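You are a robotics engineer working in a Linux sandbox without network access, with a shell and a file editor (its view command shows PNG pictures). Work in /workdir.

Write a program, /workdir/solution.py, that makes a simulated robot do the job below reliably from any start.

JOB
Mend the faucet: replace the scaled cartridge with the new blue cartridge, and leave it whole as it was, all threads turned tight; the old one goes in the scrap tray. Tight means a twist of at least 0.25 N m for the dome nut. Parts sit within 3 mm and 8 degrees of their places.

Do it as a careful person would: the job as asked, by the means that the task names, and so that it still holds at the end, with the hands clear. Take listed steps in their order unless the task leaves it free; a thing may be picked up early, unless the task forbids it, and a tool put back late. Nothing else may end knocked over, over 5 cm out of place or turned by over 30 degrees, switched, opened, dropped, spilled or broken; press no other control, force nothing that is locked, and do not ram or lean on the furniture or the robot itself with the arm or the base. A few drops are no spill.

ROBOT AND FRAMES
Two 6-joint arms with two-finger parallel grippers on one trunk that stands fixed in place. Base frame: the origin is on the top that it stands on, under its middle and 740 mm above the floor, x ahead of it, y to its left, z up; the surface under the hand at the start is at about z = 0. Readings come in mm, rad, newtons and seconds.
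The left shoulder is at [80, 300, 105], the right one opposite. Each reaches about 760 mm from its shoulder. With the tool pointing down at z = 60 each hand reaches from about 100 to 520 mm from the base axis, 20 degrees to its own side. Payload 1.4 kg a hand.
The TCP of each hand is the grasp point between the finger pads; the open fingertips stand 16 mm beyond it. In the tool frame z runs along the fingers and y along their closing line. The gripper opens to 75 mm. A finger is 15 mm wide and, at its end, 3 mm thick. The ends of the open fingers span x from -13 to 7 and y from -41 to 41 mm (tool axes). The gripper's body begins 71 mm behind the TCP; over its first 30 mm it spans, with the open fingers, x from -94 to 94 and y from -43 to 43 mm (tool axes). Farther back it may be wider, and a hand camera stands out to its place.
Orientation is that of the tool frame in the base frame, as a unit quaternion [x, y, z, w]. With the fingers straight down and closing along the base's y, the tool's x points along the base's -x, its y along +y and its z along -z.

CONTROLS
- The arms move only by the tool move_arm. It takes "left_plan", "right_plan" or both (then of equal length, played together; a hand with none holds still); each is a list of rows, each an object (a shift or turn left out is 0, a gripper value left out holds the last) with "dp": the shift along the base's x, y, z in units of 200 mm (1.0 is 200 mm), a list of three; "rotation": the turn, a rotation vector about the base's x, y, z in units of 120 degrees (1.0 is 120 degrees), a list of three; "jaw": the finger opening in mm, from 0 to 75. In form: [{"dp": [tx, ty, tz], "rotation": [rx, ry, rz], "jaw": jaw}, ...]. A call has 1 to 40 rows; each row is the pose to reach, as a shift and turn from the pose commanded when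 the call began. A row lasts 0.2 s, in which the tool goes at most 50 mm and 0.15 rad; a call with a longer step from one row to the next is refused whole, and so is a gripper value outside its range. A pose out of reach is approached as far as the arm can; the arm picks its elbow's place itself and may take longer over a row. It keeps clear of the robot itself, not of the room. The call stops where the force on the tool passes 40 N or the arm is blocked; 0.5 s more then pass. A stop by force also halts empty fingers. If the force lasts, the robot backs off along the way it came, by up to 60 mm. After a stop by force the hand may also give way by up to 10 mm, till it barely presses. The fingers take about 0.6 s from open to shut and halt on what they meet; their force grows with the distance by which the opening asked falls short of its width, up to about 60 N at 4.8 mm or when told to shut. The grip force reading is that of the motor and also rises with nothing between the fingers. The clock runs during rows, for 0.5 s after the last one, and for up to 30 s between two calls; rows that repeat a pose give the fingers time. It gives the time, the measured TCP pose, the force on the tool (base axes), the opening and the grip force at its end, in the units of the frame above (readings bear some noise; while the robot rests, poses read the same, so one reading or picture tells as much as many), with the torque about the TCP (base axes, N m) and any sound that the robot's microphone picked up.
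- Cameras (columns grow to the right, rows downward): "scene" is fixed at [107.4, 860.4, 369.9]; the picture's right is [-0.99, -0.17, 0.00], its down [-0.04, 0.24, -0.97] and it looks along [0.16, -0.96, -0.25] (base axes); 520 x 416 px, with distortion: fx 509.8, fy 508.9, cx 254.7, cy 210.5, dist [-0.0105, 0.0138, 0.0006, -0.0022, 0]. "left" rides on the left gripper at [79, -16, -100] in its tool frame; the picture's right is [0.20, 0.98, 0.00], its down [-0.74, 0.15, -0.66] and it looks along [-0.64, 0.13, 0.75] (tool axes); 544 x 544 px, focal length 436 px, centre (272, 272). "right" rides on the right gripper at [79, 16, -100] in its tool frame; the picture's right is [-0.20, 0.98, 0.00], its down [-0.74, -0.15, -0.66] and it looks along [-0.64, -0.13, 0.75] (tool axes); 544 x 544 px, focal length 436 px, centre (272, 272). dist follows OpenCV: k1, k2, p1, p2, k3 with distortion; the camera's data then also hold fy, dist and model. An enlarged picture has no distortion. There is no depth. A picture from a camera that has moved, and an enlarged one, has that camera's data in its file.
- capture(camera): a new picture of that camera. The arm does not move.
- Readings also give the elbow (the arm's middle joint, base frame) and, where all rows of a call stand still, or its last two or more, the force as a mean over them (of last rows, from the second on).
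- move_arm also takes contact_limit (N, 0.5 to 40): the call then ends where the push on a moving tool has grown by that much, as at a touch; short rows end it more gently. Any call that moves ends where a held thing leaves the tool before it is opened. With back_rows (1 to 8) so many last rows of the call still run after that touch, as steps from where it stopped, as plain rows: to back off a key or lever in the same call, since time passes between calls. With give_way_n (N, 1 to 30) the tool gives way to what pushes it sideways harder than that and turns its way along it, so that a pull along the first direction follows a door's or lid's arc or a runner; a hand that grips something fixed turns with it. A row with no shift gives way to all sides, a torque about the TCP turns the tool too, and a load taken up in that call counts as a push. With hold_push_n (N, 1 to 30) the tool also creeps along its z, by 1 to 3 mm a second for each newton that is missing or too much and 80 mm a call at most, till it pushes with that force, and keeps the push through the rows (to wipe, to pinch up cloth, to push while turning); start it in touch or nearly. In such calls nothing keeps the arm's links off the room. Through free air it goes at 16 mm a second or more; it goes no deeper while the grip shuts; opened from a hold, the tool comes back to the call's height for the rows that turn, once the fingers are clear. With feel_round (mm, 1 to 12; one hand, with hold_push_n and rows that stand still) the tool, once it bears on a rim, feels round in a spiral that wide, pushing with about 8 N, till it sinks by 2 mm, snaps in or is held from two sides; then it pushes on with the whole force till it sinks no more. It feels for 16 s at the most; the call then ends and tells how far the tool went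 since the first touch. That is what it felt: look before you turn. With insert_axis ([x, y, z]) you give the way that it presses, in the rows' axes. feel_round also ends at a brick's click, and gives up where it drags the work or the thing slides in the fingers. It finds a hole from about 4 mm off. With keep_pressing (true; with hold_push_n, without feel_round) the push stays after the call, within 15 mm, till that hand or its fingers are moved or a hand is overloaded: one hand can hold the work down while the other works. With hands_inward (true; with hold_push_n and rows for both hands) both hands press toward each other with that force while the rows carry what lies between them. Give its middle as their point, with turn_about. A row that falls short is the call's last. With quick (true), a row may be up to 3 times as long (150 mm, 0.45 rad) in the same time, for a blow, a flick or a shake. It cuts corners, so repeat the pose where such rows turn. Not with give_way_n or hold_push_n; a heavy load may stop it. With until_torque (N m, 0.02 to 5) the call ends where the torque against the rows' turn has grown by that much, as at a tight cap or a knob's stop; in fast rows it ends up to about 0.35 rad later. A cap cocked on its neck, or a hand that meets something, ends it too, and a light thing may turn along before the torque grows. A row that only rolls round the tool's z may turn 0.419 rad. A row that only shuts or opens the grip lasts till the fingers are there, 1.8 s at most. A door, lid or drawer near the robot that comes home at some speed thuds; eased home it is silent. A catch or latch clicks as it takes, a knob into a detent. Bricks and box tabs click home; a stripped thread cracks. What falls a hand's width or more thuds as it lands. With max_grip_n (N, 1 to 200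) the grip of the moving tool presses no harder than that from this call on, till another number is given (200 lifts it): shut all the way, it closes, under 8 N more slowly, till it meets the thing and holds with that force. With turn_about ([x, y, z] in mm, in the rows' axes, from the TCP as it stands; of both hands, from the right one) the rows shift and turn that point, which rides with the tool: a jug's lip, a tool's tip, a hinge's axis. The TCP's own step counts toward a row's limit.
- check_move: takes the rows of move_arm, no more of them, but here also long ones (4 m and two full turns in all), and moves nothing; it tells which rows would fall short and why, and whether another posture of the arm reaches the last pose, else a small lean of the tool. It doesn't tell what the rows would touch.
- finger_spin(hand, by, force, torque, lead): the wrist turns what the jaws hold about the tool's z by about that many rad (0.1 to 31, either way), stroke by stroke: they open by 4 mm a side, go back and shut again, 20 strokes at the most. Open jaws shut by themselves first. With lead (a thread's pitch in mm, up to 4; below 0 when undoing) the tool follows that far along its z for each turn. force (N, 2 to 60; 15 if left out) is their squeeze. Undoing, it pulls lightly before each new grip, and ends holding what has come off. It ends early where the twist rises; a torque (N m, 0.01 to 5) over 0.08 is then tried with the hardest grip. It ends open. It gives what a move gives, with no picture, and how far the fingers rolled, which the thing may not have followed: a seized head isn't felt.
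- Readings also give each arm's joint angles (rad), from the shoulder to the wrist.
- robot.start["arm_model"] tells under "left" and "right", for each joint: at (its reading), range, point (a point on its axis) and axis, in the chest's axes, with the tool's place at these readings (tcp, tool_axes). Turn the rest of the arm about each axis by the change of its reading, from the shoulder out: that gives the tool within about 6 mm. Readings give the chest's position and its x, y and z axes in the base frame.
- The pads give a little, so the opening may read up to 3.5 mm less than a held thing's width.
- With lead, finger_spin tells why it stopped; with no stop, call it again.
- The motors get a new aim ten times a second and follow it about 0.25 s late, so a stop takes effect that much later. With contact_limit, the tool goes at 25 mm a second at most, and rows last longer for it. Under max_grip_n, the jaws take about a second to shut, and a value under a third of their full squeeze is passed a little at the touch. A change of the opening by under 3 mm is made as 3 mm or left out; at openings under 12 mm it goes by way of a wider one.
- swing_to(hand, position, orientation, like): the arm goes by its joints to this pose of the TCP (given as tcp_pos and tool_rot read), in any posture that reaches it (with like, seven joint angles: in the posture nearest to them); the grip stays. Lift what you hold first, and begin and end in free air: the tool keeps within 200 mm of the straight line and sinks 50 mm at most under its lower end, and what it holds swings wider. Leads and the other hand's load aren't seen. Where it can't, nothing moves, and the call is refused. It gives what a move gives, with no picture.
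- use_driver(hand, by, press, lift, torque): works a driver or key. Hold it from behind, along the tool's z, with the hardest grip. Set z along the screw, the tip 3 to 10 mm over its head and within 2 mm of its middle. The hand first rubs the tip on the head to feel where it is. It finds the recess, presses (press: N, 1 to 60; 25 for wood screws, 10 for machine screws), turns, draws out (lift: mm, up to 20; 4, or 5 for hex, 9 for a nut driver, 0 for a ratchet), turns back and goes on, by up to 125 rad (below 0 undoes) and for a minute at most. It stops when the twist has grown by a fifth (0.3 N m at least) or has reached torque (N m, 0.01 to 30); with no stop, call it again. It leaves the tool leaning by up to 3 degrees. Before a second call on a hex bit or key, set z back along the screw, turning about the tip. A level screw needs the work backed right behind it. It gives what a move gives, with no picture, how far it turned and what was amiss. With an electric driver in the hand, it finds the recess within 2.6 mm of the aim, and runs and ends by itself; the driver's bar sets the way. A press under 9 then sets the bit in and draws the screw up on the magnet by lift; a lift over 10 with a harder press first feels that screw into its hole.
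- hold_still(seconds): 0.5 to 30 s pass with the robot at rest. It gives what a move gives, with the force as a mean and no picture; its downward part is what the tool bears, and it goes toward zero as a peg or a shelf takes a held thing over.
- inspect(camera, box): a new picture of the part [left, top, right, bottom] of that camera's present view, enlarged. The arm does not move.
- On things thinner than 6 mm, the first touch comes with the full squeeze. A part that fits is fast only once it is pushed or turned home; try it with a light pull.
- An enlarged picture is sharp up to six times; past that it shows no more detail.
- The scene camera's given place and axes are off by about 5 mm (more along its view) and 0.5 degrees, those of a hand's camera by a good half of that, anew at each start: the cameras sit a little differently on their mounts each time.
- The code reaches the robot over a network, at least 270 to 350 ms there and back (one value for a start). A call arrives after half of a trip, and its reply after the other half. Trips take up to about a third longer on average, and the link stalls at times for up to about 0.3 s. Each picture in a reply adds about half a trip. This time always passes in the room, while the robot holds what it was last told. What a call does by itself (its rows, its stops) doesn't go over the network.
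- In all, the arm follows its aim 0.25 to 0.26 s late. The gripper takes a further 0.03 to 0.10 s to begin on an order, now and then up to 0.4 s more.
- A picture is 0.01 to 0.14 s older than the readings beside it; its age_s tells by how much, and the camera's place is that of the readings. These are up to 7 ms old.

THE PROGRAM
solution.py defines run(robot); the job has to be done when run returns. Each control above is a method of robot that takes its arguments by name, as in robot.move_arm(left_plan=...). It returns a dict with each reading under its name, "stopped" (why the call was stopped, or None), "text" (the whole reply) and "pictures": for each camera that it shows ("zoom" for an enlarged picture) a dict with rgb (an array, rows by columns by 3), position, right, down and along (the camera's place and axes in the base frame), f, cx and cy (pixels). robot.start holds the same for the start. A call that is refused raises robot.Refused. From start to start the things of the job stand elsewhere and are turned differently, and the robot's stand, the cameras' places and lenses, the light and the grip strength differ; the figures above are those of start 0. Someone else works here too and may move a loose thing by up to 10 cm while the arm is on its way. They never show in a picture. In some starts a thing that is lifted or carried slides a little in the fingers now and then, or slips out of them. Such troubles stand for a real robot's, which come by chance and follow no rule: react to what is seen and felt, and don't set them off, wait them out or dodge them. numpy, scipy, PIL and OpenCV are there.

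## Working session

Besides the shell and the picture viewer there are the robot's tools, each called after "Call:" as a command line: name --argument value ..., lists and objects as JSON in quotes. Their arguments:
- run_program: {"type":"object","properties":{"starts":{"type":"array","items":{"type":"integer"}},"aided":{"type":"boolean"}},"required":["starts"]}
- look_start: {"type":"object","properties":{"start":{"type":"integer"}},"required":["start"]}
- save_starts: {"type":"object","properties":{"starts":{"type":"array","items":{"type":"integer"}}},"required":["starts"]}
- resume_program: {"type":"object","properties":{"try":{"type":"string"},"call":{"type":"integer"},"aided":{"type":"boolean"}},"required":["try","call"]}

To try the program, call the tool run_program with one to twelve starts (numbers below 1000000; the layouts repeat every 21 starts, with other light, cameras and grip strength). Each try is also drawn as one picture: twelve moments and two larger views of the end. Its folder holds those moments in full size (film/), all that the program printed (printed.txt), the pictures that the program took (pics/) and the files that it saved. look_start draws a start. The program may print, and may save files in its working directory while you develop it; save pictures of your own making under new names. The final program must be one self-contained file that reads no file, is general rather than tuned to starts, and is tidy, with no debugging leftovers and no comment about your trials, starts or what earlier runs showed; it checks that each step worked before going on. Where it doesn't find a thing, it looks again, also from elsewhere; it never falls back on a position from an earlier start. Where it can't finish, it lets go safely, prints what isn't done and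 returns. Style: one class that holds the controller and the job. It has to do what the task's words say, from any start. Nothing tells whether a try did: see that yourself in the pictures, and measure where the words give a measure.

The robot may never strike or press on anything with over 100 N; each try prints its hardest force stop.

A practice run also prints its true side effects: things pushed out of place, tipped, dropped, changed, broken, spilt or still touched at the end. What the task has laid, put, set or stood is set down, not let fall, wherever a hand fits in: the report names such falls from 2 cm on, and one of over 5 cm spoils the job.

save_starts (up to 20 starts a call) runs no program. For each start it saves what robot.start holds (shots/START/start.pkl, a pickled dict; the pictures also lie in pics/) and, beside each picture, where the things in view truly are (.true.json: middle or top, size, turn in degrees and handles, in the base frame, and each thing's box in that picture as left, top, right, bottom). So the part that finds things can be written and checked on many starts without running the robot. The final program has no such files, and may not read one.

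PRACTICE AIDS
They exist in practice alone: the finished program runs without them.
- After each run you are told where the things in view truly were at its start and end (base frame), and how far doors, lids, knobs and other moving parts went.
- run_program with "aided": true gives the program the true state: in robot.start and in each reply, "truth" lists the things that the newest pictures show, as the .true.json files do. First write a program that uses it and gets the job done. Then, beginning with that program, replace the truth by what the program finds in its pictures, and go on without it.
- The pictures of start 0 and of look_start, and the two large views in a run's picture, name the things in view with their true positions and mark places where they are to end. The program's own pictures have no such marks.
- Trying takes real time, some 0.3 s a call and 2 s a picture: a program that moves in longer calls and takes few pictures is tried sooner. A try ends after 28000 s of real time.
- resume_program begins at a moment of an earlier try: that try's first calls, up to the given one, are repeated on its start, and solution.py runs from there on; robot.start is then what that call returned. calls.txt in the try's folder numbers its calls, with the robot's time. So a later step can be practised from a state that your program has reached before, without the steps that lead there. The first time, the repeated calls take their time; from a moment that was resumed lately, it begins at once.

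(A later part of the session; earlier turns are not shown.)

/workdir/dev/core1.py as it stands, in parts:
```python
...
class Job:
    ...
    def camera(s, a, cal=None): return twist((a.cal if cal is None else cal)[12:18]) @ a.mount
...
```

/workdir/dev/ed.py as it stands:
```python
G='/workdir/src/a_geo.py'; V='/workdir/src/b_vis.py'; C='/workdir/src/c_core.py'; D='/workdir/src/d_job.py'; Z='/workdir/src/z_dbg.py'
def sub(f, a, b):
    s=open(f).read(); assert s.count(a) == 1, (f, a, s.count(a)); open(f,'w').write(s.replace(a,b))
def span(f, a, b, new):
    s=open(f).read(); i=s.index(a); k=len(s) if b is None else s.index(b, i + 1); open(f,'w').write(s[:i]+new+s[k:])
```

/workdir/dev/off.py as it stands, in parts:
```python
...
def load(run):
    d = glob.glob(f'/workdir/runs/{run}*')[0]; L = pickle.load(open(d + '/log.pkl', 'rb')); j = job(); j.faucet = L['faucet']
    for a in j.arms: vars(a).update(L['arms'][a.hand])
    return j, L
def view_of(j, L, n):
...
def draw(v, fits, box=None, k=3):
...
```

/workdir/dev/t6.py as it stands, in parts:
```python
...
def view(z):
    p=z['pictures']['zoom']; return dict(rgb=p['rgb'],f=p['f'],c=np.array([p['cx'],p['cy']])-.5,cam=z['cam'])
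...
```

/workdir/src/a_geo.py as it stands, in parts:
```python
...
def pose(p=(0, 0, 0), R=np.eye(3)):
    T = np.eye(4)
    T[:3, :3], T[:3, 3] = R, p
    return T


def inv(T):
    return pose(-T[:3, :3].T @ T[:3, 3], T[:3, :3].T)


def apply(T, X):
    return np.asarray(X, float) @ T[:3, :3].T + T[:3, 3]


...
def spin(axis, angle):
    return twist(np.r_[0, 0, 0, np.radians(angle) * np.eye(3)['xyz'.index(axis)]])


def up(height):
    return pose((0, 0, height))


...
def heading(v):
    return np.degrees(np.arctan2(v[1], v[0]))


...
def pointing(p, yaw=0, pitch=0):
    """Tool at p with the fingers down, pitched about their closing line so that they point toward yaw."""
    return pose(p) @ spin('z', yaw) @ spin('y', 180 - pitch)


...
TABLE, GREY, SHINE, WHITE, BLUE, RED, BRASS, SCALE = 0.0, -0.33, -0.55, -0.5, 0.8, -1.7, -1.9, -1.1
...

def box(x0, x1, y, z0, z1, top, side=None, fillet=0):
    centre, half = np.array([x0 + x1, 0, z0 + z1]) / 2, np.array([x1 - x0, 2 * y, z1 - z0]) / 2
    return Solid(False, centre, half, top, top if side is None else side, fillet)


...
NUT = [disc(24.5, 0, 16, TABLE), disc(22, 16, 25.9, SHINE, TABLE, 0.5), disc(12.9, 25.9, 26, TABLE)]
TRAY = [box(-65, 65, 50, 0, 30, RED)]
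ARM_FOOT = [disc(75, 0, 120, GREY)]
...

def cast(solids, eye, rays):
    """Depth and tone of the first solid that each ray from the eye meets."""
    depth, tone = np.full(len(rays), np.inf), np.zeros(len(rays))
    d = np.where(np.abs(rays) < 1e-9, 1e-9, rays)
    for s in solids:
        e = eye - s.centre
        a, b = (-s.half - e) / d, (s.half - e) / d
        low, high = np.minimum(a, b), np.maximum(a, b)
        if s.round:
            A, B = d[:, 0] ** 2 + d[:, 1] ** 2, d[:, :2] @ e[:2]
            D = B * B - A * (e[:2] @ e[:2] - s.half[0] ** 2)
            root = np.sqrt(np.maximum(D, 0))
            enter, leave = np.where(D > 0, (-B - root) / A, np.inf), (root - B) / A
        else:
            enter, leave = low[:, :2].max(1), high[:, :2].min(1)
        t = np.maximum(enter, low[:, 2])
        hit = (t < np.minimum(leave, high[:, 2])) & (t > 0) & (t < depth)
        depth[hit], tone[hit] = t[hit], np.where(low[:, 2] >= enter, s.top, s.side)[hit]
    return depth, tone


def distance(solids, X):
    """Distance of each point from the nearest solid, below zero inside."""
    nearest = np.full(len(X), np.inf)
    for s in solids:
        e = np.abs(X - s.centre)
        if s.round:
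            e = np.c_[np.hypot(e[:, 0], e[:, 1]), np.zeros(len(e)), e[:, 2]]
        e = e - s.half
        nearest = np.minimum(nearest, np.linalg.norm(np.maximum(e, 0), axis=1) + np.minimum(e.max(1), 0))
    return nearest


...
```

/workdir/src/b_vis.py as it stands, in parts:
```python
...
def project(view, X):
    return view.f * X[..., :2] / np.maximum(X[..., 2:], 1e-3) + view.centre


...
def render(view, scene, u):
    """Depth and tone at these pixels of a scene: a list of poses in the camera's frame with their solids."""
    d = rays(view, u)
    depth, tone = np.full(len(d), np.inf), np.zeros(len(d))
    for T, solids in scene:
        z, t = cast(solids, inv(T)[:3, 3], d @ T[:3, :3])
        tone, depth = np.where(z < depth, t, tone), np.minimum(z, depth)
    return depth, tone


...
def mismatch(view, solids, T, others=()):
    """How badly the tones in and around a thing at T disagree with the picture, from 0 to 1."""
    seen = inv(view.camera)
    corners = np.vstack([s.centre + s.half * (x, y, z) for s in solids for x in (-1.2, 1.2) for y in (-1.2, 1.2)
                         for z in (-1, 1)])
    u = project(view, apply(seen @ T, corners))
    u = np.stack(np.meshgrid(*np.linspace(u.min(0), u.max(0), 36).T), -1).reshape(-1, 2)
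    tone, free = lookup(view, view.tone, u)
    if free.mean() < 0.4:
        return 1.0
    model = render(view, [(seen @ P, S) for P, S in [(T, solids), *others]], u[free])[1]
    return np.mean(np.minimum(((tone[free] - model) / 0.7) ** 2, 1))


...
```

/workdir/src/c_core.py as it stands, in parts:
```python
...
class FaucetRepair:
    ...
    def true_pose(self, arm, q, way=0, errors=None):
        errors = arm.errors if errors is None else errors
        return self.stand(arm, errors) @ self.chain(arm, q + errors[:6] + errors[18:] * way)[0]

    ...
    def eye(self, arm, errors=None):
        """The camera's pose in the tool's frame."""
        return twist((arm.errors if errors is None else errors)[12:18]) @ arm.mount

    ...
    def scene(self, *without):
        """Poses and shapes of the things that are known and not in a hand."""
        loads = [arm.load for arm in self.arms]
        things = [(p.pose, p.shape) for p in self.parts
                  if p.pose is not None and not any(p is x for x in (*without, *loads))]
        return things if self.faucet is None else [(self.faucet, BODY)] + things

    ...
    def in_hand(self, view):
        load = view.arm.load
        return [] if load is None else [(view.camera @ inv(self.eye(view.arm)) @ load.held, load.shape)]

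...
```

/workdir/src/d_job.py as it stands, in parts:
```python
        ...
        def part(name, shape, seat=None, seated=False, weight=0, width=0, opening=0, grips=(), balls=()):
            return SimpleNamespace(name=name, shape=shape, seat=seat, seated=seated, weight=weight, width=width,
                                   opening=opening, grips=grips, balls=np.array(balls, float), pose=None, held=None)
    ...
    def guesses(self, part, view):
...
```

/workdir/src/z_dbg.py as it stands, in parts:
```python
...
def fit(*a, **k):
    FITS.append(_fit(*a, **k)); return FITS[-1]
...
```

```bash
cd /workdir; for s in 0 2 4; do echo start $s; sed -n '/^> scrap_old/,$p' runs/028_start$s/dbg.txt | head -24 | cut -c1-200; done; echo; sed -n '/^> remove_lever/,$p' runs/028_start1/dbg.txt | head -16 | cut -c1-250
```

```text
start 0
> scrap_old 101 t=268.7
> take_from_seat 101 t=268.7 old cartridge
  sight 103 l True 177 0.60 [0.4 1.5 0.1 0.1 0.  0.1]
  sight 105 l True 169 0.55 [-0.6 -0.5  0.6 -0.   0.1 -0.1]
    settle 0 [ 0.5 -0.8  0.9] 105 l tool [ -2.5  -0.8 145.4] yaw 180 tilt 161.7 F [-0.3 -0.6  2.2] tz 0.02 w 39.7 g 0.1
    go 107 l load [ -1.   -0.  118.2] yaw -0 tilt 0.2 F [-1.6  2.  -2.1] tz -0.07 w 7.8 g 60.3 | true [ -1.5   1.  118. ] yaw 0 tilt 0 {'push': 0} lag5 6
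> locate 108 t=283.8 scrap tray
  spot 110 scrap tray True [(259, 0.79, 0.16)] (array([ 323.9, -125.7,   -0.5]), 'err [-2.2 -2.5 -0.5] yaw 180 tilt 0/0')
  spot 112 scrap tray False [(9, 0.07, 0.22), (11, 0.08, 0.2), (0, 0.0, 0.29)] 
> locate 112 t=295.9 scrap tray
  spot 114 scrap tray True [(162, 0.61, 0.12)] (array([ 325.1, -124.7,    1.1]), 'err [-1.  -1.5  1.1] yaw 180 tilt 0/0')
  spot 116 scrap tray False [(3, 0.02, 1.0), (9, 0.07, 0.21), (0, 0.0, 0.32)] 
> locate 116 t=306.6 scrap tray
  spot 118 scrap tray True [(159, 0.6, 0.12)] (array([ 324.9, -125. ,    1.5]), 'err [-1.2 -1.9  1.5] yaw 180 tilt 0/0')
  spot 120 scrap tray False [(2, 0.01, 1.0), (10, 0.07, 0.21), (0, 0.0, 0.32)] 
> locate 120 t=317.6 scrap tray
  spot 122 scrap tray True [(176, 0.66, 0.11)] (array([ 325.2, -125. ,    1.1]), 'err [-0.8 -1.8  1.1] yaw 180 tilt 0/0')
  spot 124 scrap tray False [(7, 0.05, 0.23), (4, 0.03, 0.22), (0, 0.0, 0.31)] 
> room_for 124 t=328.5 old cartridge
> set_down 124 t=328.5
  gauge 126 old cartridge 144 0.94 [ 0.8  0.1  1.1 -0.2 -0.9 -0.1] err [-0.8  2.5  0.2] yaw 1 tilt 1/0
    go 128 l load [ -3.7 339.3  -0.3] yaw 30 tilt 0.1 F [ 0.  -0.9  5.4] tz 0.01 w 7.8 g 59.8 | true [ -1.7 336.8   0. ] yaw 30 tilt 1  lag5 -8
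X scrap_old 131: LookupError('the scrap tray is out of the reach of this hand')
> recover 131 t=346.6
start 2
> scrap_old 96 t=260.3
> take_from_seat 96 t=260.3 old cartridge
  sight 98 r True 204 0.67 [ 0.9 -0.4 -0.6 -0.2  0.1 -0.2]
  sight 100 r True 204 0.64 [ 0.4 -0.2 -1.6 -0.4 -0.1 -0.3]
    settle 0 [-1.4 -0.1  1.3] 100 r tool [ -4.4  -0.2 145.8] yaw -178 tilt 162.1 F [-0.9  0.6  1. ] tz -0.05 w 39.6 g 0.1
    go 102 r load [ -2.1  -0.5 118.5] yaw 2 tilt 0.3 F [-1.3 -2.  -1.9] tz 0.06 w 8.1 g 60.5 | true [ -0.5  -0.  119. ] yaw -1 tilt 0 {'push': 0} lag5 15
> locate 103 t=273.9 scrap tray
  spot 105 scrap tray True [(134, 0.81, 0.15)] (array([ 363.5, -177.7,    0.1]), 'err [ 6.8 19.5  0.1] yaw 180 tilt 0/0')
  spot 107 scrap tray False [(8, 0.05, 0.2), (6, 0.04, 0.21), (2, 0.01, 0.24)] 
> locate 107 t=286.1 scrap tray
  spot 109 scrap tray False [(5, 0.02, 0.22), (14, 0.05, 0.22), (121, 0.39, 0.24)] 
  spot 111 scrap tray False [(12, 0.06, 0.33), (108, 0.38, 0.24), (89, 0.35, 0.3)] 
  spot 113 scrap tray False [(107, 0.36, 0.13)] 
  spot 115 scrap tray False [(8, 0.05, 0.35), (16, 0.13, 1.0), (11, 0.11, 1.0)] 
  spot 117 scrap tray False [(69, 0.51, 0.1), (44, 0.32, 0.11), (24, 0.14, 0.23)] 
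  spot 119 scrap tray True [(272, 0.79, 0.11)] (array([ 357.3, -197. ,   -2.1]), 'err [ 0.1  0.4 -2.1] yaw 180 tilt 0/0')
  spot 121 scrap tray False [(22, 0.15, 1.0), (32, 0.25, 1.0), (10, 0.07, 0.2)] 
> locate 121 t=318.5 scrap tray
  spot 123 scrap tray True [(217, 0.71, 0.12)] (array([ 355.5, -197.5,    0.2]), 'err [-1.7 -0.1  0.2] yaw 180 tilt 0/0')
  spot 125 scrap tray False [(21, 0.15, 1.0), (5, 0.04, 1.0), (6, 0.04, 0.18)] 
> locate 125 t=331.0 scrap tray
  spot 127 scrap tray True [(220, 0.72, 0.13)] (array([ 355.3, -197.2,    0.1]), 'err [-2.   0.3  0.1] yaw 180 tilt 0/0')
  spot 129 scrap tray False [(108, 0.93, 1.0), (108, 0.93, 1.0), (6, 0.04, 0.19)] 
> room_for 129 t=343.5 old cartridge
start 4
> scrap_old 99 t=263.8
> take_from_seat 99 t=263.8 old cartridge
  sight 101 r True 182 0.63 [ 1.7 -1.2  0.2 -0.2 -0.1 -0.6]
  sight 103 r True 174 0.57 [ 0.7 -0.6 -1.4 -0.2 -0.1 -0.2]
    settle 2 [ 0.1  0.6 -1.5] 107 r tool [ -2.9   0.6 143. ] yaw 180 tilt 162.3 F [1.9 2.  1.3] tz 0.06 w 39.9 g 0.1
    go 109 r load [ -1.5   0.2 120.3] yaw -0 tilt 0.7 F [-1.7 -3.  -2.5] tz 0.00 w 8.1 g 52.5 | true [ -1.5  -1.  121. ] yaw 0 tilt 1 {'push': 0} lag5 -13
> locate 110 t=284.4 scrap tray
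  spot 112 scrap tray True [(225, 0.87, 0.14)] (array([ 195.3, -418.8,    1.3]), 'err [ 3.4 -0.9  1.3] yaw 180 tilt 0/0')
  spot 114 scrap tray True [(84, 0.56, 0.13)] (array([ 184.7, -444.6,    1.9]), 'err [ -7.1 -26.7   1.9] yaw 180 tilt 0/0')
> locate 114 t=295.7 scrap tray
  spot 116 scrap tray False [(155, 0.63, 0.24), (8, 0.05, 0.29), (49, 0.29, 0.27)] 
  spot 118 scrap tray True [(152, 0.78, 0.08)] (array([ 197.6, -422.6,   -3.4]), 'err [ 5.7 -4.6 -3.4] yaw -180 tilt 0/0')
  spot 120 scrap tray False [(137, 0.88, 1.0), (59, 0.44, 1.0), (38, 0.23, 0.27)] 
> locate 120 t=309.8 scrap tray
  spot 122 scrap tray True [(193, 0.81, 0.12)] (array([ 195.4, -419.2,    0.8]), 'err [ 3.4 -1.3  0.8] yaw -180 tilt 0/0')
  spot 124 scrap tray True [(82, 0.55, 0.14)] (array([ 184.5, -445.3,    2. ]), 'err [ -7.3 -27.4   2. ] yaw 180 tilt 0/0')
> locate 124 t=315.8 scrap tray
  spot 126 scrap tray False [(84, 0.28, 0.3), (68, 0.3, 0.36), (1, 0.01, 0.36)] 
  spot 128 scrap tray True [(151, 0.78, 0.08)] (array([ 197.3, -421.9,   -3.7]), 'err [ 5.4 -4.  -3.7] yaw -180 tilt 0/0')
  spot 130 scrap tray False [(80, 0.54, 0.15), (14, 0.1, 0.14), (81, 0.54, 0.14)] 
> room_for 130 t=328.5 old cartridge
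> set_down 130 t=328.5
  gauge 132 old cartridge 144 0.97 [-1.3  0.2 -0.2 -0.  -1.3 -0. ] err [2.  1.3 1.8] yaw 0 tilt 1/0
    go 134 r load [  71.6 -350.8    3. ] yaw -25 tilt 0.5 F [ 0.2 -0.8  9.6] tz 0.00 w 8.1 g 52.1 | true [  70.4 -350.6    0. ] yaw -25 tilt 1  lag5 6

> remove_lever 45 t=109.5
> room_for 45 t=109.5 lever
> take_from_seat 47 t=112.5 lever
  sight 49 l True 159 0.60 [-2.7 -1.3  1.  -0.5 -0.1 -0.4]
  sight 51 l True 135 0.56 [-0.5  1.4  0.2 -0.4 -0.   0.2]
    settle 1 [-0.1 -0.7  1.2] 53 l tool [-14.1  -0.4 150.2] yaw 179 tilt 159.7 F [ 0.9 -1.6  1.1] tz 0.04 w 65.9 g 0.1
   ! 54 ['heard: pop'] [(43.7, 59.8), (0.0, 42.2)]
    go 55 l load [ -1.    0.1 160.3] yaw -1 tilt 0.2 F [-0.8  1.2 -4.3] tz 0.05 w 43.7 g 59.8 | true [ -2.    1.  160.5] yaw 0 tilt 0 {'push': 0} lag5 6
> set_down 56 t=132.1
   ! 57 ['heard: thud', 'stopped in row 8 (left hand): the held thing left the tool; the commanded pose is now the measured one'] [(0.0, 45.0), (0.0, 41.9)]
X set_down 57: LookupError('the lever slipped out of the fingers')
> recover 57 t=134.6
X recover 65: RuntimeError('slipped')
Traceback (most recent call last):
  File "solution.py", line 1324, in work
    step()
```

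View /workdir/runs/028_start1/film.png

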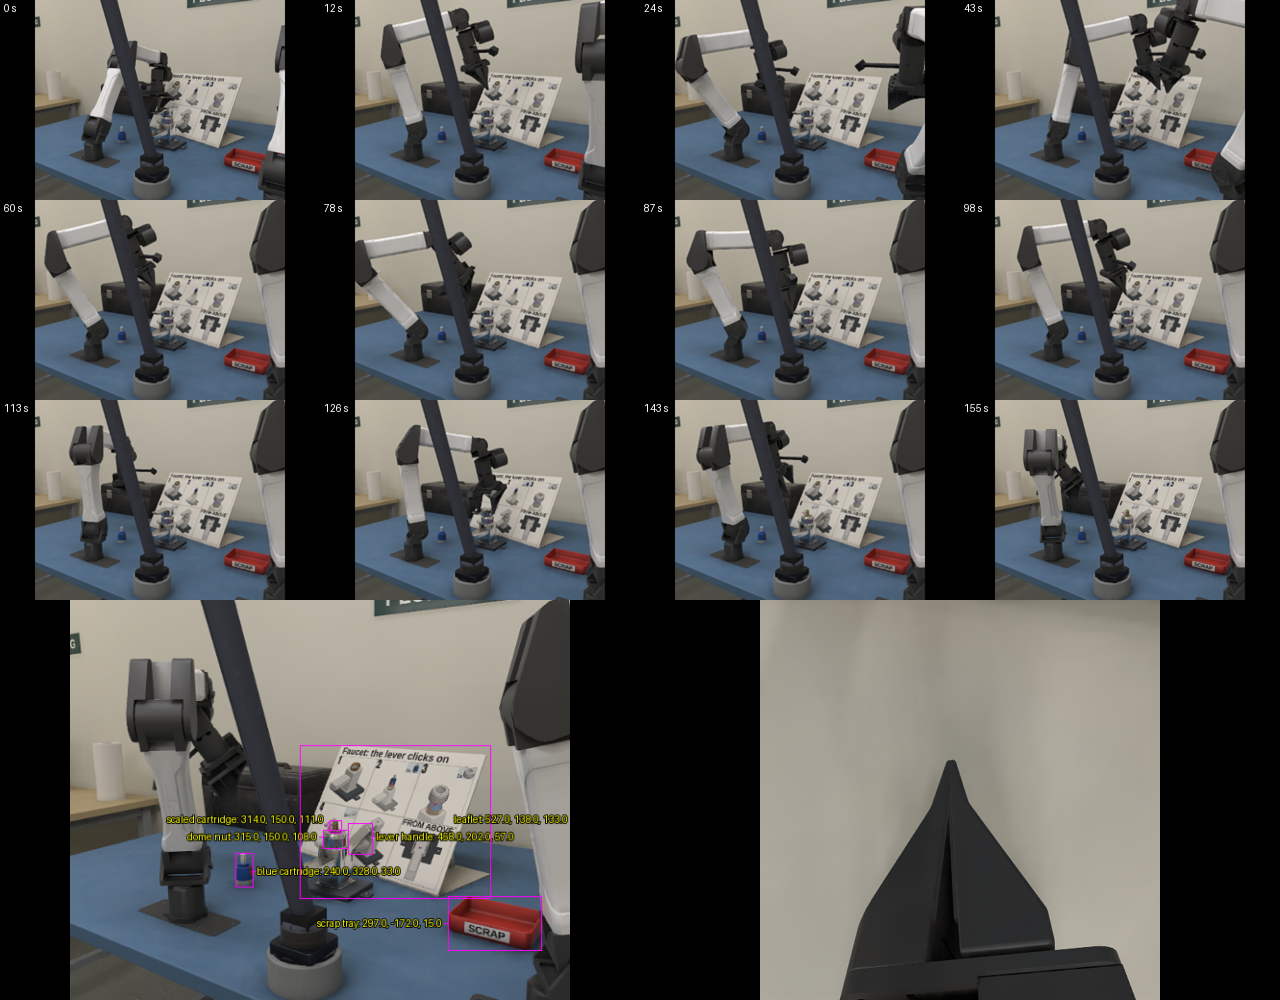

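```bash
cd /workdir; grep -h -B3 -A2 "left the tool" runs/025_start3/dbg.txt runs/025_start5/dbg.txt | cut -c1-220; cd dev; cat > r2.py <<'EOF'
from off import *
for run in ('025_start3','025_start5','028_start1'):
    j, L = load(run)
    print(run, 'faucet', j.faucet[:3,3])
    for h, q0, path, q1, aim, ld in L['steers'][-9:]:
        arm = j.arms[h == 'right']
        print('  ', ld, j.true_pose(arm, q0)[:3,3], j.true_pose(arm, q1)[:3,3], len(path))
    v = L['views'][-1]
    print({k: (t.get('centre'), t.get('yaw'), t.get('tilt')) for k, t in v['truth'].items() if 'lever' in k or 'scaled' in k}, {k: p[0][:3,3] for k, p in v['parts'].items()})
ims = []
for run, ns in (('025_start3', [-3, -2]), ('025_start5', [-3, -2]), ('028_start1', [-3, -2]), ('028_start0', None)):
    j, L = load(run)
    for i in ns or [k for k, v in enumerate(L['views']) if v['n'] in (112, 135)]:
        v = view_of(j, L, L['views'][i]['n']); ims.append(cv2.resize(draw(v, [], k=1), (400, 400), interpolation=cv2.INTER_AREA))
while len(ims) < 8: ims.append(0 * ims[0])
cv2.imwrite('/tmp/a.png', np.vstack([np.hstack(ims[:4]), np.hstack(ims[4:8])]))
EOF
python3 r2.py; sed -n '/^> recover 131/,$p' ../runs/028_start0/dbg.txt | head -12 | cut -c1-200
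```

```text
  spot 382 lever True [(196, 0.92, 0.02)] (array([378.3, 315.9,   0.3]), 'err [ 4.1  1.3 -0.2] yaw -0 tilt 0/0')
    settle 0 [ 1.5 -0.7  0.8] 383 l tool [ 45.  210.8  25.1] yaw -177 tilt 159.7 F [-0.3  0.5  1.8] tz -0.01 w 67.6 g 0.1
  gauge 385 lever 129 0.68 [-1.2 -0.4 -0.9 -0.1 -0.1  0.1] err [ 4.9 -1.3  2. ] yaw -0 tilt 0/0
   ! 386 ['stopped in row 7 (left hand): the held thing left the tool; the commanded pose is now the measured one'] [(4.2, 0.0), (0.0, 41.0)]
X pick_up 386: LookupError('the lever slipped out of the fingers')
> recover 386 t=815.6
--
> locate 113 t=309.9 scrap tray
  spot 115 scrap tray True [(94, 0.36, 0.1), (149, 0.58, 0.09)] (array([ 254.7, -175.3,    0.8]), 'err [-3.8 -1.2  0.8] yaw -180 tilt 0/0')
> room_for 115 t=313.2 old cartridge
   ! 147 ['stopped in row 5 (left hand): the held thing left the tool; the commanded pose is now the measured one'] [(0.0, 45.5), (0.0, 42.1)]
X room_for 147: LookupError('the old cartridge slipped out of the fingers')
> recover 147 t=391.8
025_start3 faucet [320.8 103.8   0. ]
   None [321.6 106.3 143.1] [318.5 105.9 188.8] 4
   None [318.5 105.9 188.8] [343.3 343.9 171.6] 8
   None [343.3 343.9 171.6] [334.2 315.5 107.2] 18
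   None [334.2 315.5 107.2] [350.5 314.7  63.4] 7
   None [350.5 314.7  63.4] [365.8 313.9  24.9] 6
   None [366.6 313.3 104.9] [365.7 313.  165.1] 5
   None [365.7 313.  165.1] [317.  248.6 225.6] 19
   None [317.  248.6 225.6] [279.9 372.2 209.6] 35
   None [279.9 372.2 209.6] [254.5 422.4 164.2] 7
{'lever handle': ([366.0, 395.0, 22.0], 84.0, 90), 'scaled cartridge': ([247.0, -201.0, 37.0], -159.0, 0)} {'lever': array([380.3, 313.4,  82.2]), 'dome nut': array([320.8, 103.8,  95. ]), 'old cartridge': array([ 253.3, -203. ,    4. ]), 'new cartridge': array([320.8, 103.8,  78. ]), 'scrap tray': array([ 251. , -200.5,    2.6])}
025_start5 faucet [211.7  -1.2   0. ]
   old cartridge [173.1 126.5 169.2] [104.  147.9 170.5] 3
   old cartridge [104.  147.9 170.5] [104.8 110.  166.3] 2
   old cartridge [104.8 110.  166.3] [ 50.8 -53.5 169.5] 10
   old cartridge [ 50.8 -53.5 169.5] [124.8  13.2 165.7] 46
   old cartridge [124.8  13.2 165.7] [242.9 432.  164.8] 26
   None [289.8 391.7 196.2] [291.6 391.3 258. ] 5
   None [291.6 391.3 258. ] [275.9 328.9 236.2] 37
   None [275.9 328.9 236.2] [224.5 325.4 218.1] 11
   None [224.5 325.4 218.1] [194.1 448.3 221. ] 27
{'lever handle': ([270.0, 198.0, 14.0], -118.0, 0), 'scaled cartridge': ([328.0, 504.0, 17.0], 144.0, 90)} {'lever': array([290.7, 183.9,   0. ]), 'dome nut': array([319.7,  88.8,   0. ]), 'old cartridge': array([304.7, 418.8, 138.6]), 'new cartridge': array([29.1, 75.6,  0. ]), 'scrap tray': array([ 254.7, -175.3,    0.8])}
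028_start1 faucet [283.8 146.8   0. ]
   None [209.6 263.7 179.7] [334.4 347.6 175. ] 5
   None [334.4 347.6 175. ] [253.3 144.4 194.5] 12
   None [253.3 144.4 194.5] [269.8 144.6 150.9] 7
   None [269.6 145.1 154.3] [269.5 146.6 150.1] 3
   lever [268.6 147.2 184.9] [267.7 147.5 207.9] 2
   None [363.3 318.5 137.7] [363.9 319.2 198.6] 5
   None [363.9 319.2 198.6] [315.7 258.7 236.6] 17
   None [315.7 258.7 236.6] [260.9 364.8 216.4] 31
   None [260.9 364.8 216.4] [228.7 391.  175.9] 6
{'lever handle': ([458.0, 202.0, 57.0], -122.0, 120), 'scaled cartridge': ([314.0, 150.0, 111.0], -90.0, 0)} {'lever': array([377.8, 321.3, 113.4]), 'dome nut': array([283.8, 146.8,  95. ]), 'old cartridge': array([283.8, 146.8,  78. ]), 'new cartridge': array([210.7, 325.5,  -1.2]), 'scrap tray': array([ 272.4, -187.9,    0.1])}
> recover 131 t=346.6
> scrap_old 133 t=350.2
> fetch 133 t=350.2 old cartridge
> locate 133 t=350.2 old cartridge
  spot 135 old cartridge True [(147, 0.92, 0.07)] (array([298.5, 439.3,  -0.9]), 'err [-0.4  4.7 -0.9] yaw 1 tilt 0/0')
> pick_up 135 t=355.2 old cartridge
  spot 137 old cartridge True [(130, 0.88, 0.09)] (array([299.9, 438. ,  -1.1]), 'err [ 1.   3.5 -1.1] yaw 170 tilt 0/0')
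X pick_up 137: LookupError('the old cartridge is not where it was')
> recover 137 t=361.1
> scrap_old 139 t=365.5
> fetch 139 t=365.5 old cartridge
> locate 139 t=365.5 old cartridge
```

View /tmp/a.png

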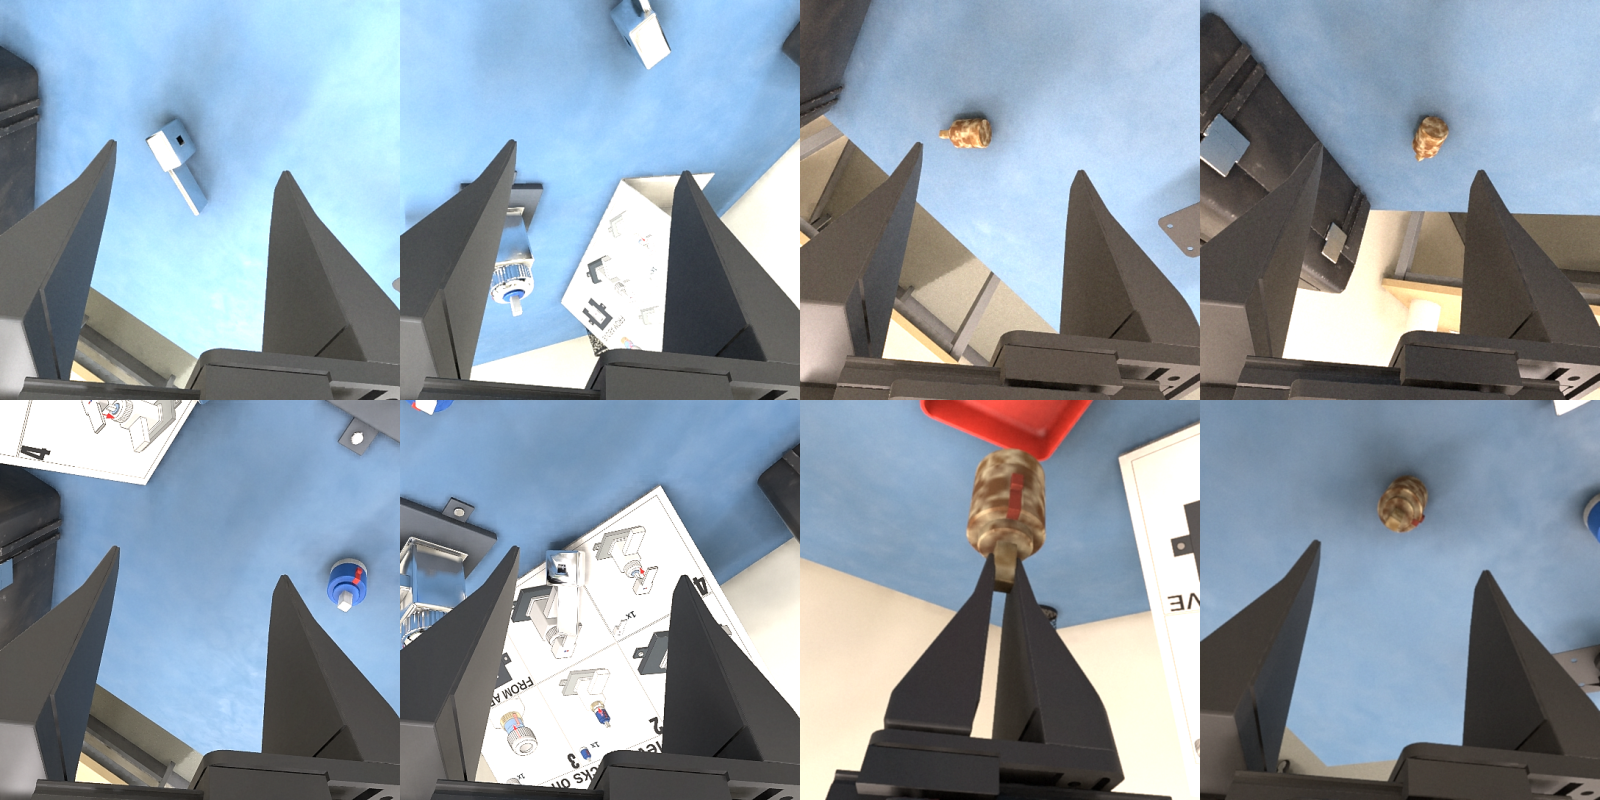

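```bash
cd /workdir/dev; cat > p2.py <<'EOF'
from ed import *
# ---- geometry: mirror tones follow the reflected ray; hollow tray; rests
span(G, "def cast(solids, eye, rays):", "def distance(", '''def cast(solids, eye, rays, sky):
    """Depth and tone of the first solid that each ray from the eye meets; sky is the upward direction."""
    depth, tone = np.full(len(rays), np.inf), np.zeros(len(rays))
    d = np.where(np.abs(rays) < 1e-9, 1e-9, rays)
    for s in solids:
        e = eye - s.centre
        a, b = (-s.half - e) / d, (s.half - e) / d
        low, high = np.minimum(a, b), np.maximum(a, b)
        if s.round:
            A, B = d[:, 0] ** 2 + d[:, 1] ** 2, d[:, :2] @ e[:2]
            D = B * B - A * (e[:2] @ e[:2] - s.half[0] ** 2)
            root = np.sqrt(np.maximum(D, 0))
            low[:, :2], high[:, :2] = np.where(D > 0, (-B - root) / A, np.inf)[:, None], ((root - B) / A)[:, None]
        t = low.max(1)
        hit = (t < high.min(1)) & (t > 0) & (t < depth)
        normal = np.eye(3)[low[hit].argmax(1)]
        if s.round:
            normal[:, :2] = normal[:, :1] * (e + t[hit, None] * d[hit])[:, :2] / s.half[0]
        mirrored = d[hit] - 2 * (d[hit] * normal).sum(1, keepdims=True) * normal
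        depth[hit], tone[hit] = t[hit], np.where(mirrored @ sky > 0, s.top, s.side)
    return depth, tone


''')
sub(G, '''def box(x0, x1, y, z0, z1, top, side=None, fillet=0):
    centre, half = np.array([x0 + x1, 0, z0 + z1]) / 2, np.array([x1 - x0, 2 * y, z1 - z0]) / 2
''', '''def box(x0, x1, half_width, z0, z1, top, side=None, fillet=0, y=0):
    centre, half = np.array([x0 + x1, 2 * y, z0 + z1]) / 2, np.array([x1 - x0, 2 * half_width, z1 - z0]) / 2
''')
sub(G, "TRAY = [box(-65, 65, 50, 0, 30, RED)]", '''TRAY = [box(-65, 65, 50, 0, 4, RED), box(-65, -62, 50, 0, 30, RED), box(62, 65, 50, 0, 30, RED),
        box(-65, 65, 1.5, 0, 30, RED, y=-48.5), box(-65, 65, 1.5, 0, 30, RED, y=48.5)]''')
open(G, 'a').write('''

def corners(solids):
    return np.vstack([s.centre + s.half * (x, y, z) for s in solids for x in (-1, 1) for y in (-1, 1) for z in (-1, 1)])


# ---------------------------------------------------------------- ways to rest and to be held

Grip = namedtuple('Grip', 'pose width opening')


def grip_across(T, width):
    return Grip(T, width, min(max(width + 22, 40), 70))


def resting(solid, core, turns):
    """Poses in which a part rests on this solid with its core over the origin: upright, on end, and others."""
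    rests = [pose(-apply(R, core)) @ R for R in [np.eye(4), spin('y', 90), *turns]]
    return [up(-apply(T, corners([solid]))[:, 2].min()) @ T for T in rests]


def next_rest(index):
    """The rest that is a quarter turn nearer to upright."""
    return int(index > 1)


def grips_when_fallen(solid, core, rests):
    """For each rest but the first, grips that allow the next quarter turn, then some that only shift the part."""
    grips = []
    for i, rest in enumerate(rests[1:], 1):
        yaw = heading(-rest[:3, :3] @ rests[next_rest(i)][2, :3])
        tools = [inv(rest) @ pointing(apply(rest, core), yaw, pitch) @ spin('x', lean) @ spin('z', flip) @ pose((3, 0, -8))
                 for pitch, lean in [(p, 0) for p in (45, 38, 52, 0, 20, -20, -38)] + [(0, 18), (0, -18)]
                 for flip in (0, 180)]
        grips.append([grip_across(T, 2 * solid.half[np.abs(T[:3, 1]).argmax()] - 1) for T in tools])
    return grips
''')
sub(V, "z, t = cast(solids, inv(T)[:3, 3], d @ T[:3, :3])", "z, t = cast(solids, inv(T)[:3, 3], d @ T[:3, :3], view.camera[2, :3] @ T[:3, :3])")
span(V, "    corners = np.vstack([s.centre", "    u = np.stack(np.meshgrid(*np.linspace", '''    u = project(view, apply(seen @ T, corners([s._replace(half=s.half * (1.2, 1.2, 1)) for s in solids])))
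''')
sub(V, "((tone[free] - model) / 0.7) ** 2, 1))", "((np.maximum(tone[free], RED) - model) / 0.7) ** 2, 1))")
EOF
python3 p2.py; cat > r3.py <<'EOF'
from off import *
import time
for run in ('028_start0', '028_start2', '028_start4'):
    j, L = load(run)
    for r in L['views']:
        if r['tag'] in ('locate', 'scrap_old', 'survey') and 'scrap tray' in r['truth'] and r['faucet'] is not None and r['n'] < 132:
            v = view_of(j, L, r['n']); t = r['truth']['scrap tray']; F0 = np.array(L['views'][2]['truth']['dome nut']['centre'])
            T = pose(np.array(t['centre']) * (1, 1, 0) + (j.faucet[:3, 3] - F0) * (1, 1, 0)) @ spin('z', t['yaw'])
            others = j.scene(j.tray) + j.in_hand(v)
            gs = sorted(j.guesses(j.tray, v), key=lambda T: mismatch(v, TRAY, T, others))[:3]
            out = []
            for g in [T] + gs[:2]:
                f = fit(v, TRAY, g, [12, 12, 2, 0.01, 0.01, 0.3], others)
                if f.count > 20:
                    sd = np.sqrt(np.diag(np.linalg.inv(f.information + np.diag(1 / np.array([12, 12, 2, 0.01, 0.01, 0.3]) ** 2))))[:2]
                    out.append(f'[{f.count} {f.share:.2f} m{mismatch(v, TRAY, f.pose, others):.2f} e{np.linalg.norm((f.pose - T)[:2, 3]):.0f} sd{sd.max():.1f}]')
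                else: out.append('-')
            if len(out) > 1: print(run[-1], r['n'], r['tag'][:4], *out)
EOF
python3 r3.py
```

```text
0 11 surv [451 0.90 m0.08 e13 sd1.0] [451 0.90 m0.08 e13 sd1.0] [449 0.90 m0.08 e13 sd1.0]
0 13 surv [195 0.82 m0.11 e8 sd1.5] [66 0.15 m0.19 e22 sd3.1] [23 0.13 m0.18 e60 sd8.6]
0 15 surv [123 0.87 m1.00 e5 sd2.5] [21 0.08 m1.00 e43 sd12.0] -
0 23 surv [230 0.76 m0.09 e6 sd0.5] [230 0.76 m0.09 e6 sd0.5] [230 0.76 m0.09 e6 sd0.5]
0 27 surv [396 0.73 m0.09 e12 sd0.7] [400 0.74 m0.09 e12 sd0.7] [407 0.75 m0.09 e12 sd0.7]
0 35 surv [444 0.69 m0.09 e5 sd0.4] [444 0.69 m0.09 e5 sd0.4] [444 0.69 m0.09 e5 sd0.4]
0 110 loca [492 0.77 m0.15 e3 sd0.1] - [70 0.15 m0.27 e16 sd0.8]
0 112 scra [77 0.85 m1.00 e2 sd1.1] - -
0 114 loca [132 0.36 m0.10 e3 sd0.2] [113 0.30 m0.12 e6 sd0.3] [142 0.39 m0.13 e6 sd0.4]
0 116 scra [81 0.84 m1.00 e3 sd1.8] - -
0 118 loca [245 0.66 m0.12 e5 sd0.2] [162 0.51 m0.24 e27 sd0.7] -
0 120 scra [81 0.89 m1.00 e3 sd1.8] - -
0 122 loca [237 0.63 m0.12 e5 sd0.2] [139 0.39 m0.13 e6 sd0.4] [111 0.30 m0.13 e6 sd0.3]
0 124 scra [79 0.88 m1.00 e4 sd1.8] - -
2 11 surv [217 0.73 m0.10 e20 sd1.0] [217 0.73 m0.10 e20 sd1.0] [219 0.73 m0.10 e20 sd1.0]
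2 17 surv [266 0.82 m0.15 e10 sd1.4] [267 0.82 m0.15 e10 sd1.4] [266 0.82 m0.15 e10 sd1.4]
2 19 surv [180 0.53 m0.07 e7 sd0.5] [115 0.31 m0.18 e14 sd12.0] [182 0.54 m0.07 e7 sd0.5]
2 23 surv [445 0.75 m0.09 e3 sd0.5] [524 0.77 m0.09 e3 sd0.5] [460 0.78 m0.09 e3 sd0.5]
2 27 surv [322 0.74 m0.09 e5 sd0.5] [322 0.74 m0.09 e5 sd0.5] [323 0.74 m0.09 e5 sd0.6]
2 29 surv [288 0.62 m0.09 e5 sd0.3] [286 0.62 m0.09 e5 sd0.3] [284 0.61 m0.09 e5 sd0.3]
2 31 surv [138 0.77 m1.00 e13 sd2.7] [52 0.22 m0.47 e59 sd12.0] [52 0.23 m0.48 e67 sd12.0]
2 105 loca [181 0.90 m0.13 e4 sd0.4] [134 0.81 m0.16 e24 sd12.0] [134 0.81 m0.16 e24 sd12.0]
2 107 scra [95 0.93 m1.00 e2 sd1.3] - -
2 109 loca [270 0.67 m0.11 e3 sd0.3] [166 0.37 m0.24 e24 sd0.3] [37 0.09 m0.23 e24 sd0.5]
2 111 loca [475 0.82 m0.15 e6 sd0.3] - -
2 115 loca [109 0.86 m1.00 e3 sd0.3] - -
2 117 loca [131 0.53 m0.10 e9 sd1.1] [115 0.46 m0.10 e6 sd1.2] [26 0.09 m0.23 e25 sd12.0]
2 119 loca [349 0.74 m0.11 e5 sd0.4] [349 0.74 m0.11 e5 sd0.4] [349 0.74 m0.11 e5 sd0.4]
2 121 scra [106 0.93 m1.00 e3 sd0.5] [39 0.21 m1.00 e14 sd0.7] [39 0.23 m1.00 e11 sd1.8]
2 123 loca [342 0.70 m0.11 e3 sd0.3] [135 0.72 m0.18 e25 sd12.0] -
2 125 scra [106 0.93 m1.00 e3 sd0.5] [32 0.18 m1.00 e15 sd1.5] -
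2 127 loca [353 0.72 m0.13 e3 sd0.3] [134 0.73 m0.20 e25 sd12.0] [134 0.74 m0.21 e26 sd12.0]
2 129 scra [108 0.93 m1.00 e3 sd0.6] [50 0.29 m1.00 e12 sd0.5] [108 0.93 m1.00 e3 sd0.6]
4 15 surv - - -
4 25 surv [167 0.71 m0.06 e7 sd1.9] [124 0.21 m0.20 e20 sd2.2] [25 0.08 m0.23 e20 sd3.1]
4 29 surv [261 0.78 m0.09 e10 sd1.3] [265 0.79 m0.09 e9 sd1.3] [109 0.31 m0.16 e3 sd2.0]
4 31 surv [140 0.74 m1.00 e7 sd1.6] - -
4 112 loca [369 0.88 m0.14 e2 sd0.2] [369 0.88 m0.14 e2 sd0.2] [236 0.69 m0.29 e22 sd0.8]
4 114 scra [103 0.87 m1.00 e1 sd0.4] [84 0.56 m0.13 e28 sd12.0] [84 0.56 m0.13 e28 sd12.0]
4 116 loca [393 0.89 m0.15 e2 sd0.2] [283 0.74 m0.24 e17 sd10.1] -
4 118 loca [213 0.73 m0.07 e6 sd0.3] [230 0.73 m0.07 e8 sd0.3] [189 0.79 m0.09 e19 sd1.5]
4 120 scra [196 0.88 m1.00 e2 sd0.6] [196 0.88 m1.00 e2 sd0.6] -
4 122 loca [227 0.73 m0.12 e2 sd0.2] [130 0.42 m0.13 e4 sd0.4] [121 0.44 m0.24 e22 sd0.7]
4 124 scra [105 0.88 m1.00 e1 sd0.4] [82 0.55 m0.13 e28 sd12.0] [83 0.56 m0.13 e28 sd12.0]
4 126 loca [337 0.88 m0.16 e2 sd0.2] [151 0.48 m0.37 e37 sd9.9] -
4 128 loca [217 0.76 m0.08 e5 sd0.3] [234 0.78 m0.07 e6 sd0.3] [229 0.76 m0.08 e7 sd0.4]
4 130 scra [101 0.86 m1.00 e1 sd0.4] [80 0.54 m0.15 e30 sd12.0] [81 0.54 m0.14 e30 sd12.0]
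```

```bash
cd /workdir/dev; cat > r4.py <<'EOF'
from off import *
ims = []
for run, n in (('028_start0', 110), ('028_start0', 114), ('028_start4', 112), ('028_start2', 119)):
    j, L = load(run); v = view_of(j, L, n); r = v.rec; t = r['truth']['scrap tray']; F0 = np.array(L['views'][2]['truth']['dome nut']['centre'])
    T = pose(np.array(t['centre']) * (1, 1, 0) + (j.faucet[:3, 3] - F0) * (1, 1, 0)) @ spin('z', t['yaw'])
    f = fit(v, TRAY, T, [12, 12, 2, 0.01, 0.01, 0.3], j.scene(j.tray) + j.in_hand(v))
    ims.append(draw(v, [f], (72, 0, 472, 400), k=1)); print(np.percentile(v.tone[v.tone < -1.2], [5, 50, 95]))
cv2.imwrite('/tmp/a.png', np.hstack(ims))
EOF
python3 r4.py
```

```text
[-1.9 -1.4 -1.2]
[-2.  -1.5 -1.3]
[-2.  -1.4 -1.2]
[-1.8 -1.6 -1.3]
```

View /tmp/a.png

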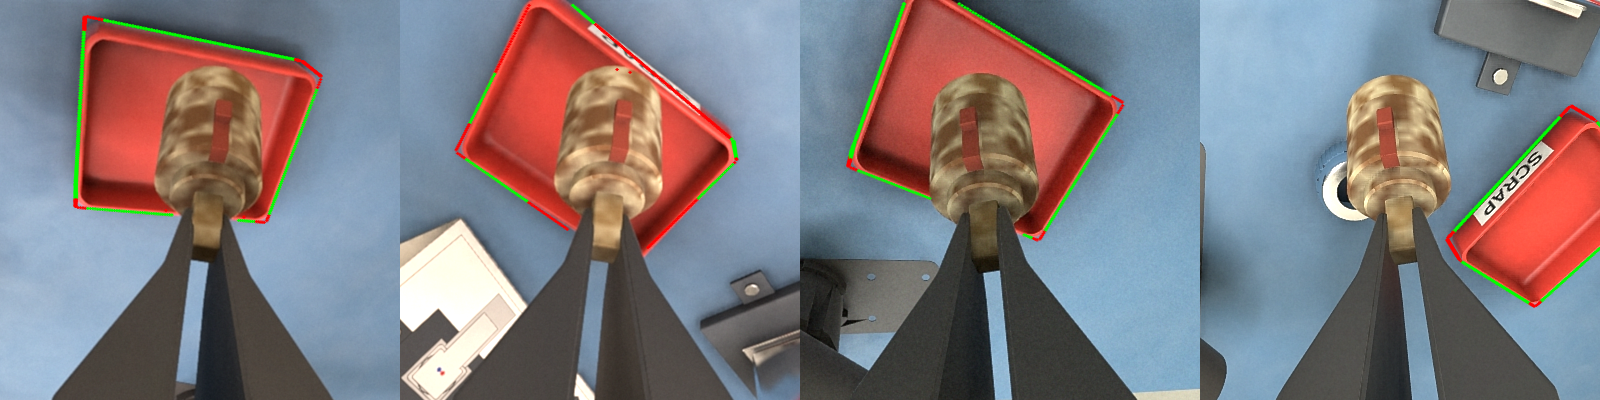

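```bash
cd /workdir; for s in 0 2 4; do echo start $s; sed -n '/^> unscrew/,/^> set_down/p' runs/028_start$s/dbg.txt | grep -E "until|!|X" | cut -c1-190; done; python3 -c "
import pickle;print([k for k in pickle.load(open('runs/028_start0/snaps.pkl','rb'))][:22])"
```

```text
start 0
    go 65 l tool [ -4.   -3.7 115.3] yaw -129 tilt 179.0 F [-3.  -0.3 -0.1] tz -0.06 w 47.8 g 58.8 | true [ 0.  0. 96.] yaw -177 tilt 0 {'until_torque': 2} lag5 45
    go 69 l tool [ -3.8  -4.2 116. ] yaw -130 tilt 178.8 F [-1.7  1.5 -0.6] tz 0.01 w 47.6 g 60.2 | true [ 0.  0. 97.] yaw 5 tilt 0 {'until_torque': 2} lag5 48
    go 73 l tool [ -3.7  -3.1 116.1] yaw -129 tilt 178.8 F [ 1.  -1.2  0.1] tz -0.08 w 47.8 g 59.4 | true [ 0.  0. 98.] yaw -173 tilt 0 {'until_torque': 2} lag5 46
    go 77 l tool [ -3.5  -3.1 117.1] yaw -129 tilt 179.2 F [-1.   0.4 -0.8] tz -0.03 w 47.8 g 59.0 | true [ 0.  0. 98.] yaw 8 tilt 0 {'until_torque': 2} lag5 32
    go 81 l tool [ -3.5  -3.6 118.7] yaw -129 tilt 179.1 F [0.1 0.9 1.4] tz -0.06 w 47.9 g 58.0 | true [ 0.  0. 99.] yaw -171 tilt 0 {'until_torque': 2} lag5 38
    go 88 l tool [ -3.   -2.9 118.9] yaw -128 tilt 178.9 F [ 0.9 -1.3  0.1] tz -0.03 w 47.8 g 59.7 | true [  0.   0. 100.] yaw 8 tilt 0 {'until_torque': 2} lag5 31
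start 2
    go 61 r tool [  0.5  -0.4 117.4] yaw -38 tilt 179.9 F [0.8 1.6 0.4] tz -0.12 w 47.7 g 59.9 | true [ 0.  0. 96.] yaw -177 tilt 0 {'until_torque': 2} lag5 -27
    go 65 r tool [  0.4  -0.7 117.3] yaw -38 tilt 179.9 F [-1.3  1.   0.4] tz -0.06 w 47.7 g 59.5 | true [ 0.  0. 97.] yaw 6 tilt 0 {'until_torque': 2} lag5 -27
    go 69 r tool [  0.4  -0.7 118. ] yaw -39 tilt 179.9 F [-0.5  1.5  0.7] tz -0.07 w 48.0 g 57.5 | true [ 0.  0. 98.] yaw -173 tilt 0 {'until_torque': 2} lag5 -33
    go 73 r tool [  0.8  -0.8 118.8] yaw -38 tilt 180.0 F [1.  2.7 1.7] tz -0.05 w 48.3 g 59.9 | true [ 0.  0. 98.] yaw 10 tilt 0 {'until_torque': 2} lag5 -22
    go 77 r tool [  0.1  -0.5 119.7] yaw -39 tilt 180.0 F [-0.5  1.1  1. ] tz -0.06 w 48.6 g 59.6 | true [ 0.  0. 99.] yaw -167 tilt 0 {'until_torque': 2} lag5 -33
    go 84 r tool [  0.6  -0.4 120.4] yaw -38 tilt 179.8 F [0.2 2.  2.2] tz -0.03 w 48.6 g 59.4 | true [  0.   0. 100.] yaw 12 tilt 0 {'until_torque': 2} lag5 -26
start 4
    go 63 r tool [  1.2   0.3 115.7] yaw -50 tilt 179.8 F [-0.3  0.6 -0.3] tz -0.04 w 48.6 g 50.8 | true [ 0.  0. 96.] yaw -178 tilt 0 {'until_torque': 2} lag5 -29
    go 67 r tool [  0.8  -0.  116.6] yaw -49 tilt 179.8 F [1.7 2.1 1.3] tz -0.11 w 48.9 g 51.8 | true [ 0.  0. 97.] yaw 5 tilt 0 {'until_torque': 2} lag5 -15
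    go 71 r tool [  1.1   0.2 116. ] yaw -50 tilt 179.6 F [0.  0.4 0.2] tz -0.07 w 49.2 g 51.6 | true [ 0.  0. 98.] yaw -172 tilt 0 {'until_torque': 2} lag5 -36
    go 75 r tool [  0.6   0.6 115.8] yaw -50 tilt 179.6 F [-0.5 -0.8 -0.7] tz -0.06 w 48.9 g 51.7 | true [ 0.  0. 98.] yaw 11 tilt 0 {'until_torque': 2} lag5 -38
    go 79 r tool [  1.3   0.3 117.3] yaw -50 tilt 179.6 F [ 0.5  0.1 -0.1] tz -0.05 w 48.9 g 52.2 | true [ 0.  0. 99.] yaw -165 tilt 0 {'until_torque': 2} lag5 -31
    go 86 r tool [  1.3   0.8 118.7] yaw -49 tilt 179.5 F [0.9 1.9 1.6] tz -0.05 w 48.9 g 51.5 | true [  0.   0. 100.] yaw 15 tilt 0 {'until_torque': 2} lag5 -22
[(0, 'survey'), (35, 'remove_lever'), (35, 'room_for'), (37, 'take_from_seat'), (46, 'set_down'), (53, 'remove_nut'), (53, 'room_for'), (55, 'unscrew'), (63, 'grip_nut'), (67, 'grip_nut'), (71, 'grip_nut'), (75, 'grip_nut'), (79, 'grip_nut'), (86, 'grip_nut'), (93, 'set_down'), (101, 'scrap_old'), (101, 'take_from_seat'), (108, 'locate'), (112, 'locate'), (116, 'locate'), (120, 'locate'), (124, 'room_for')]
```

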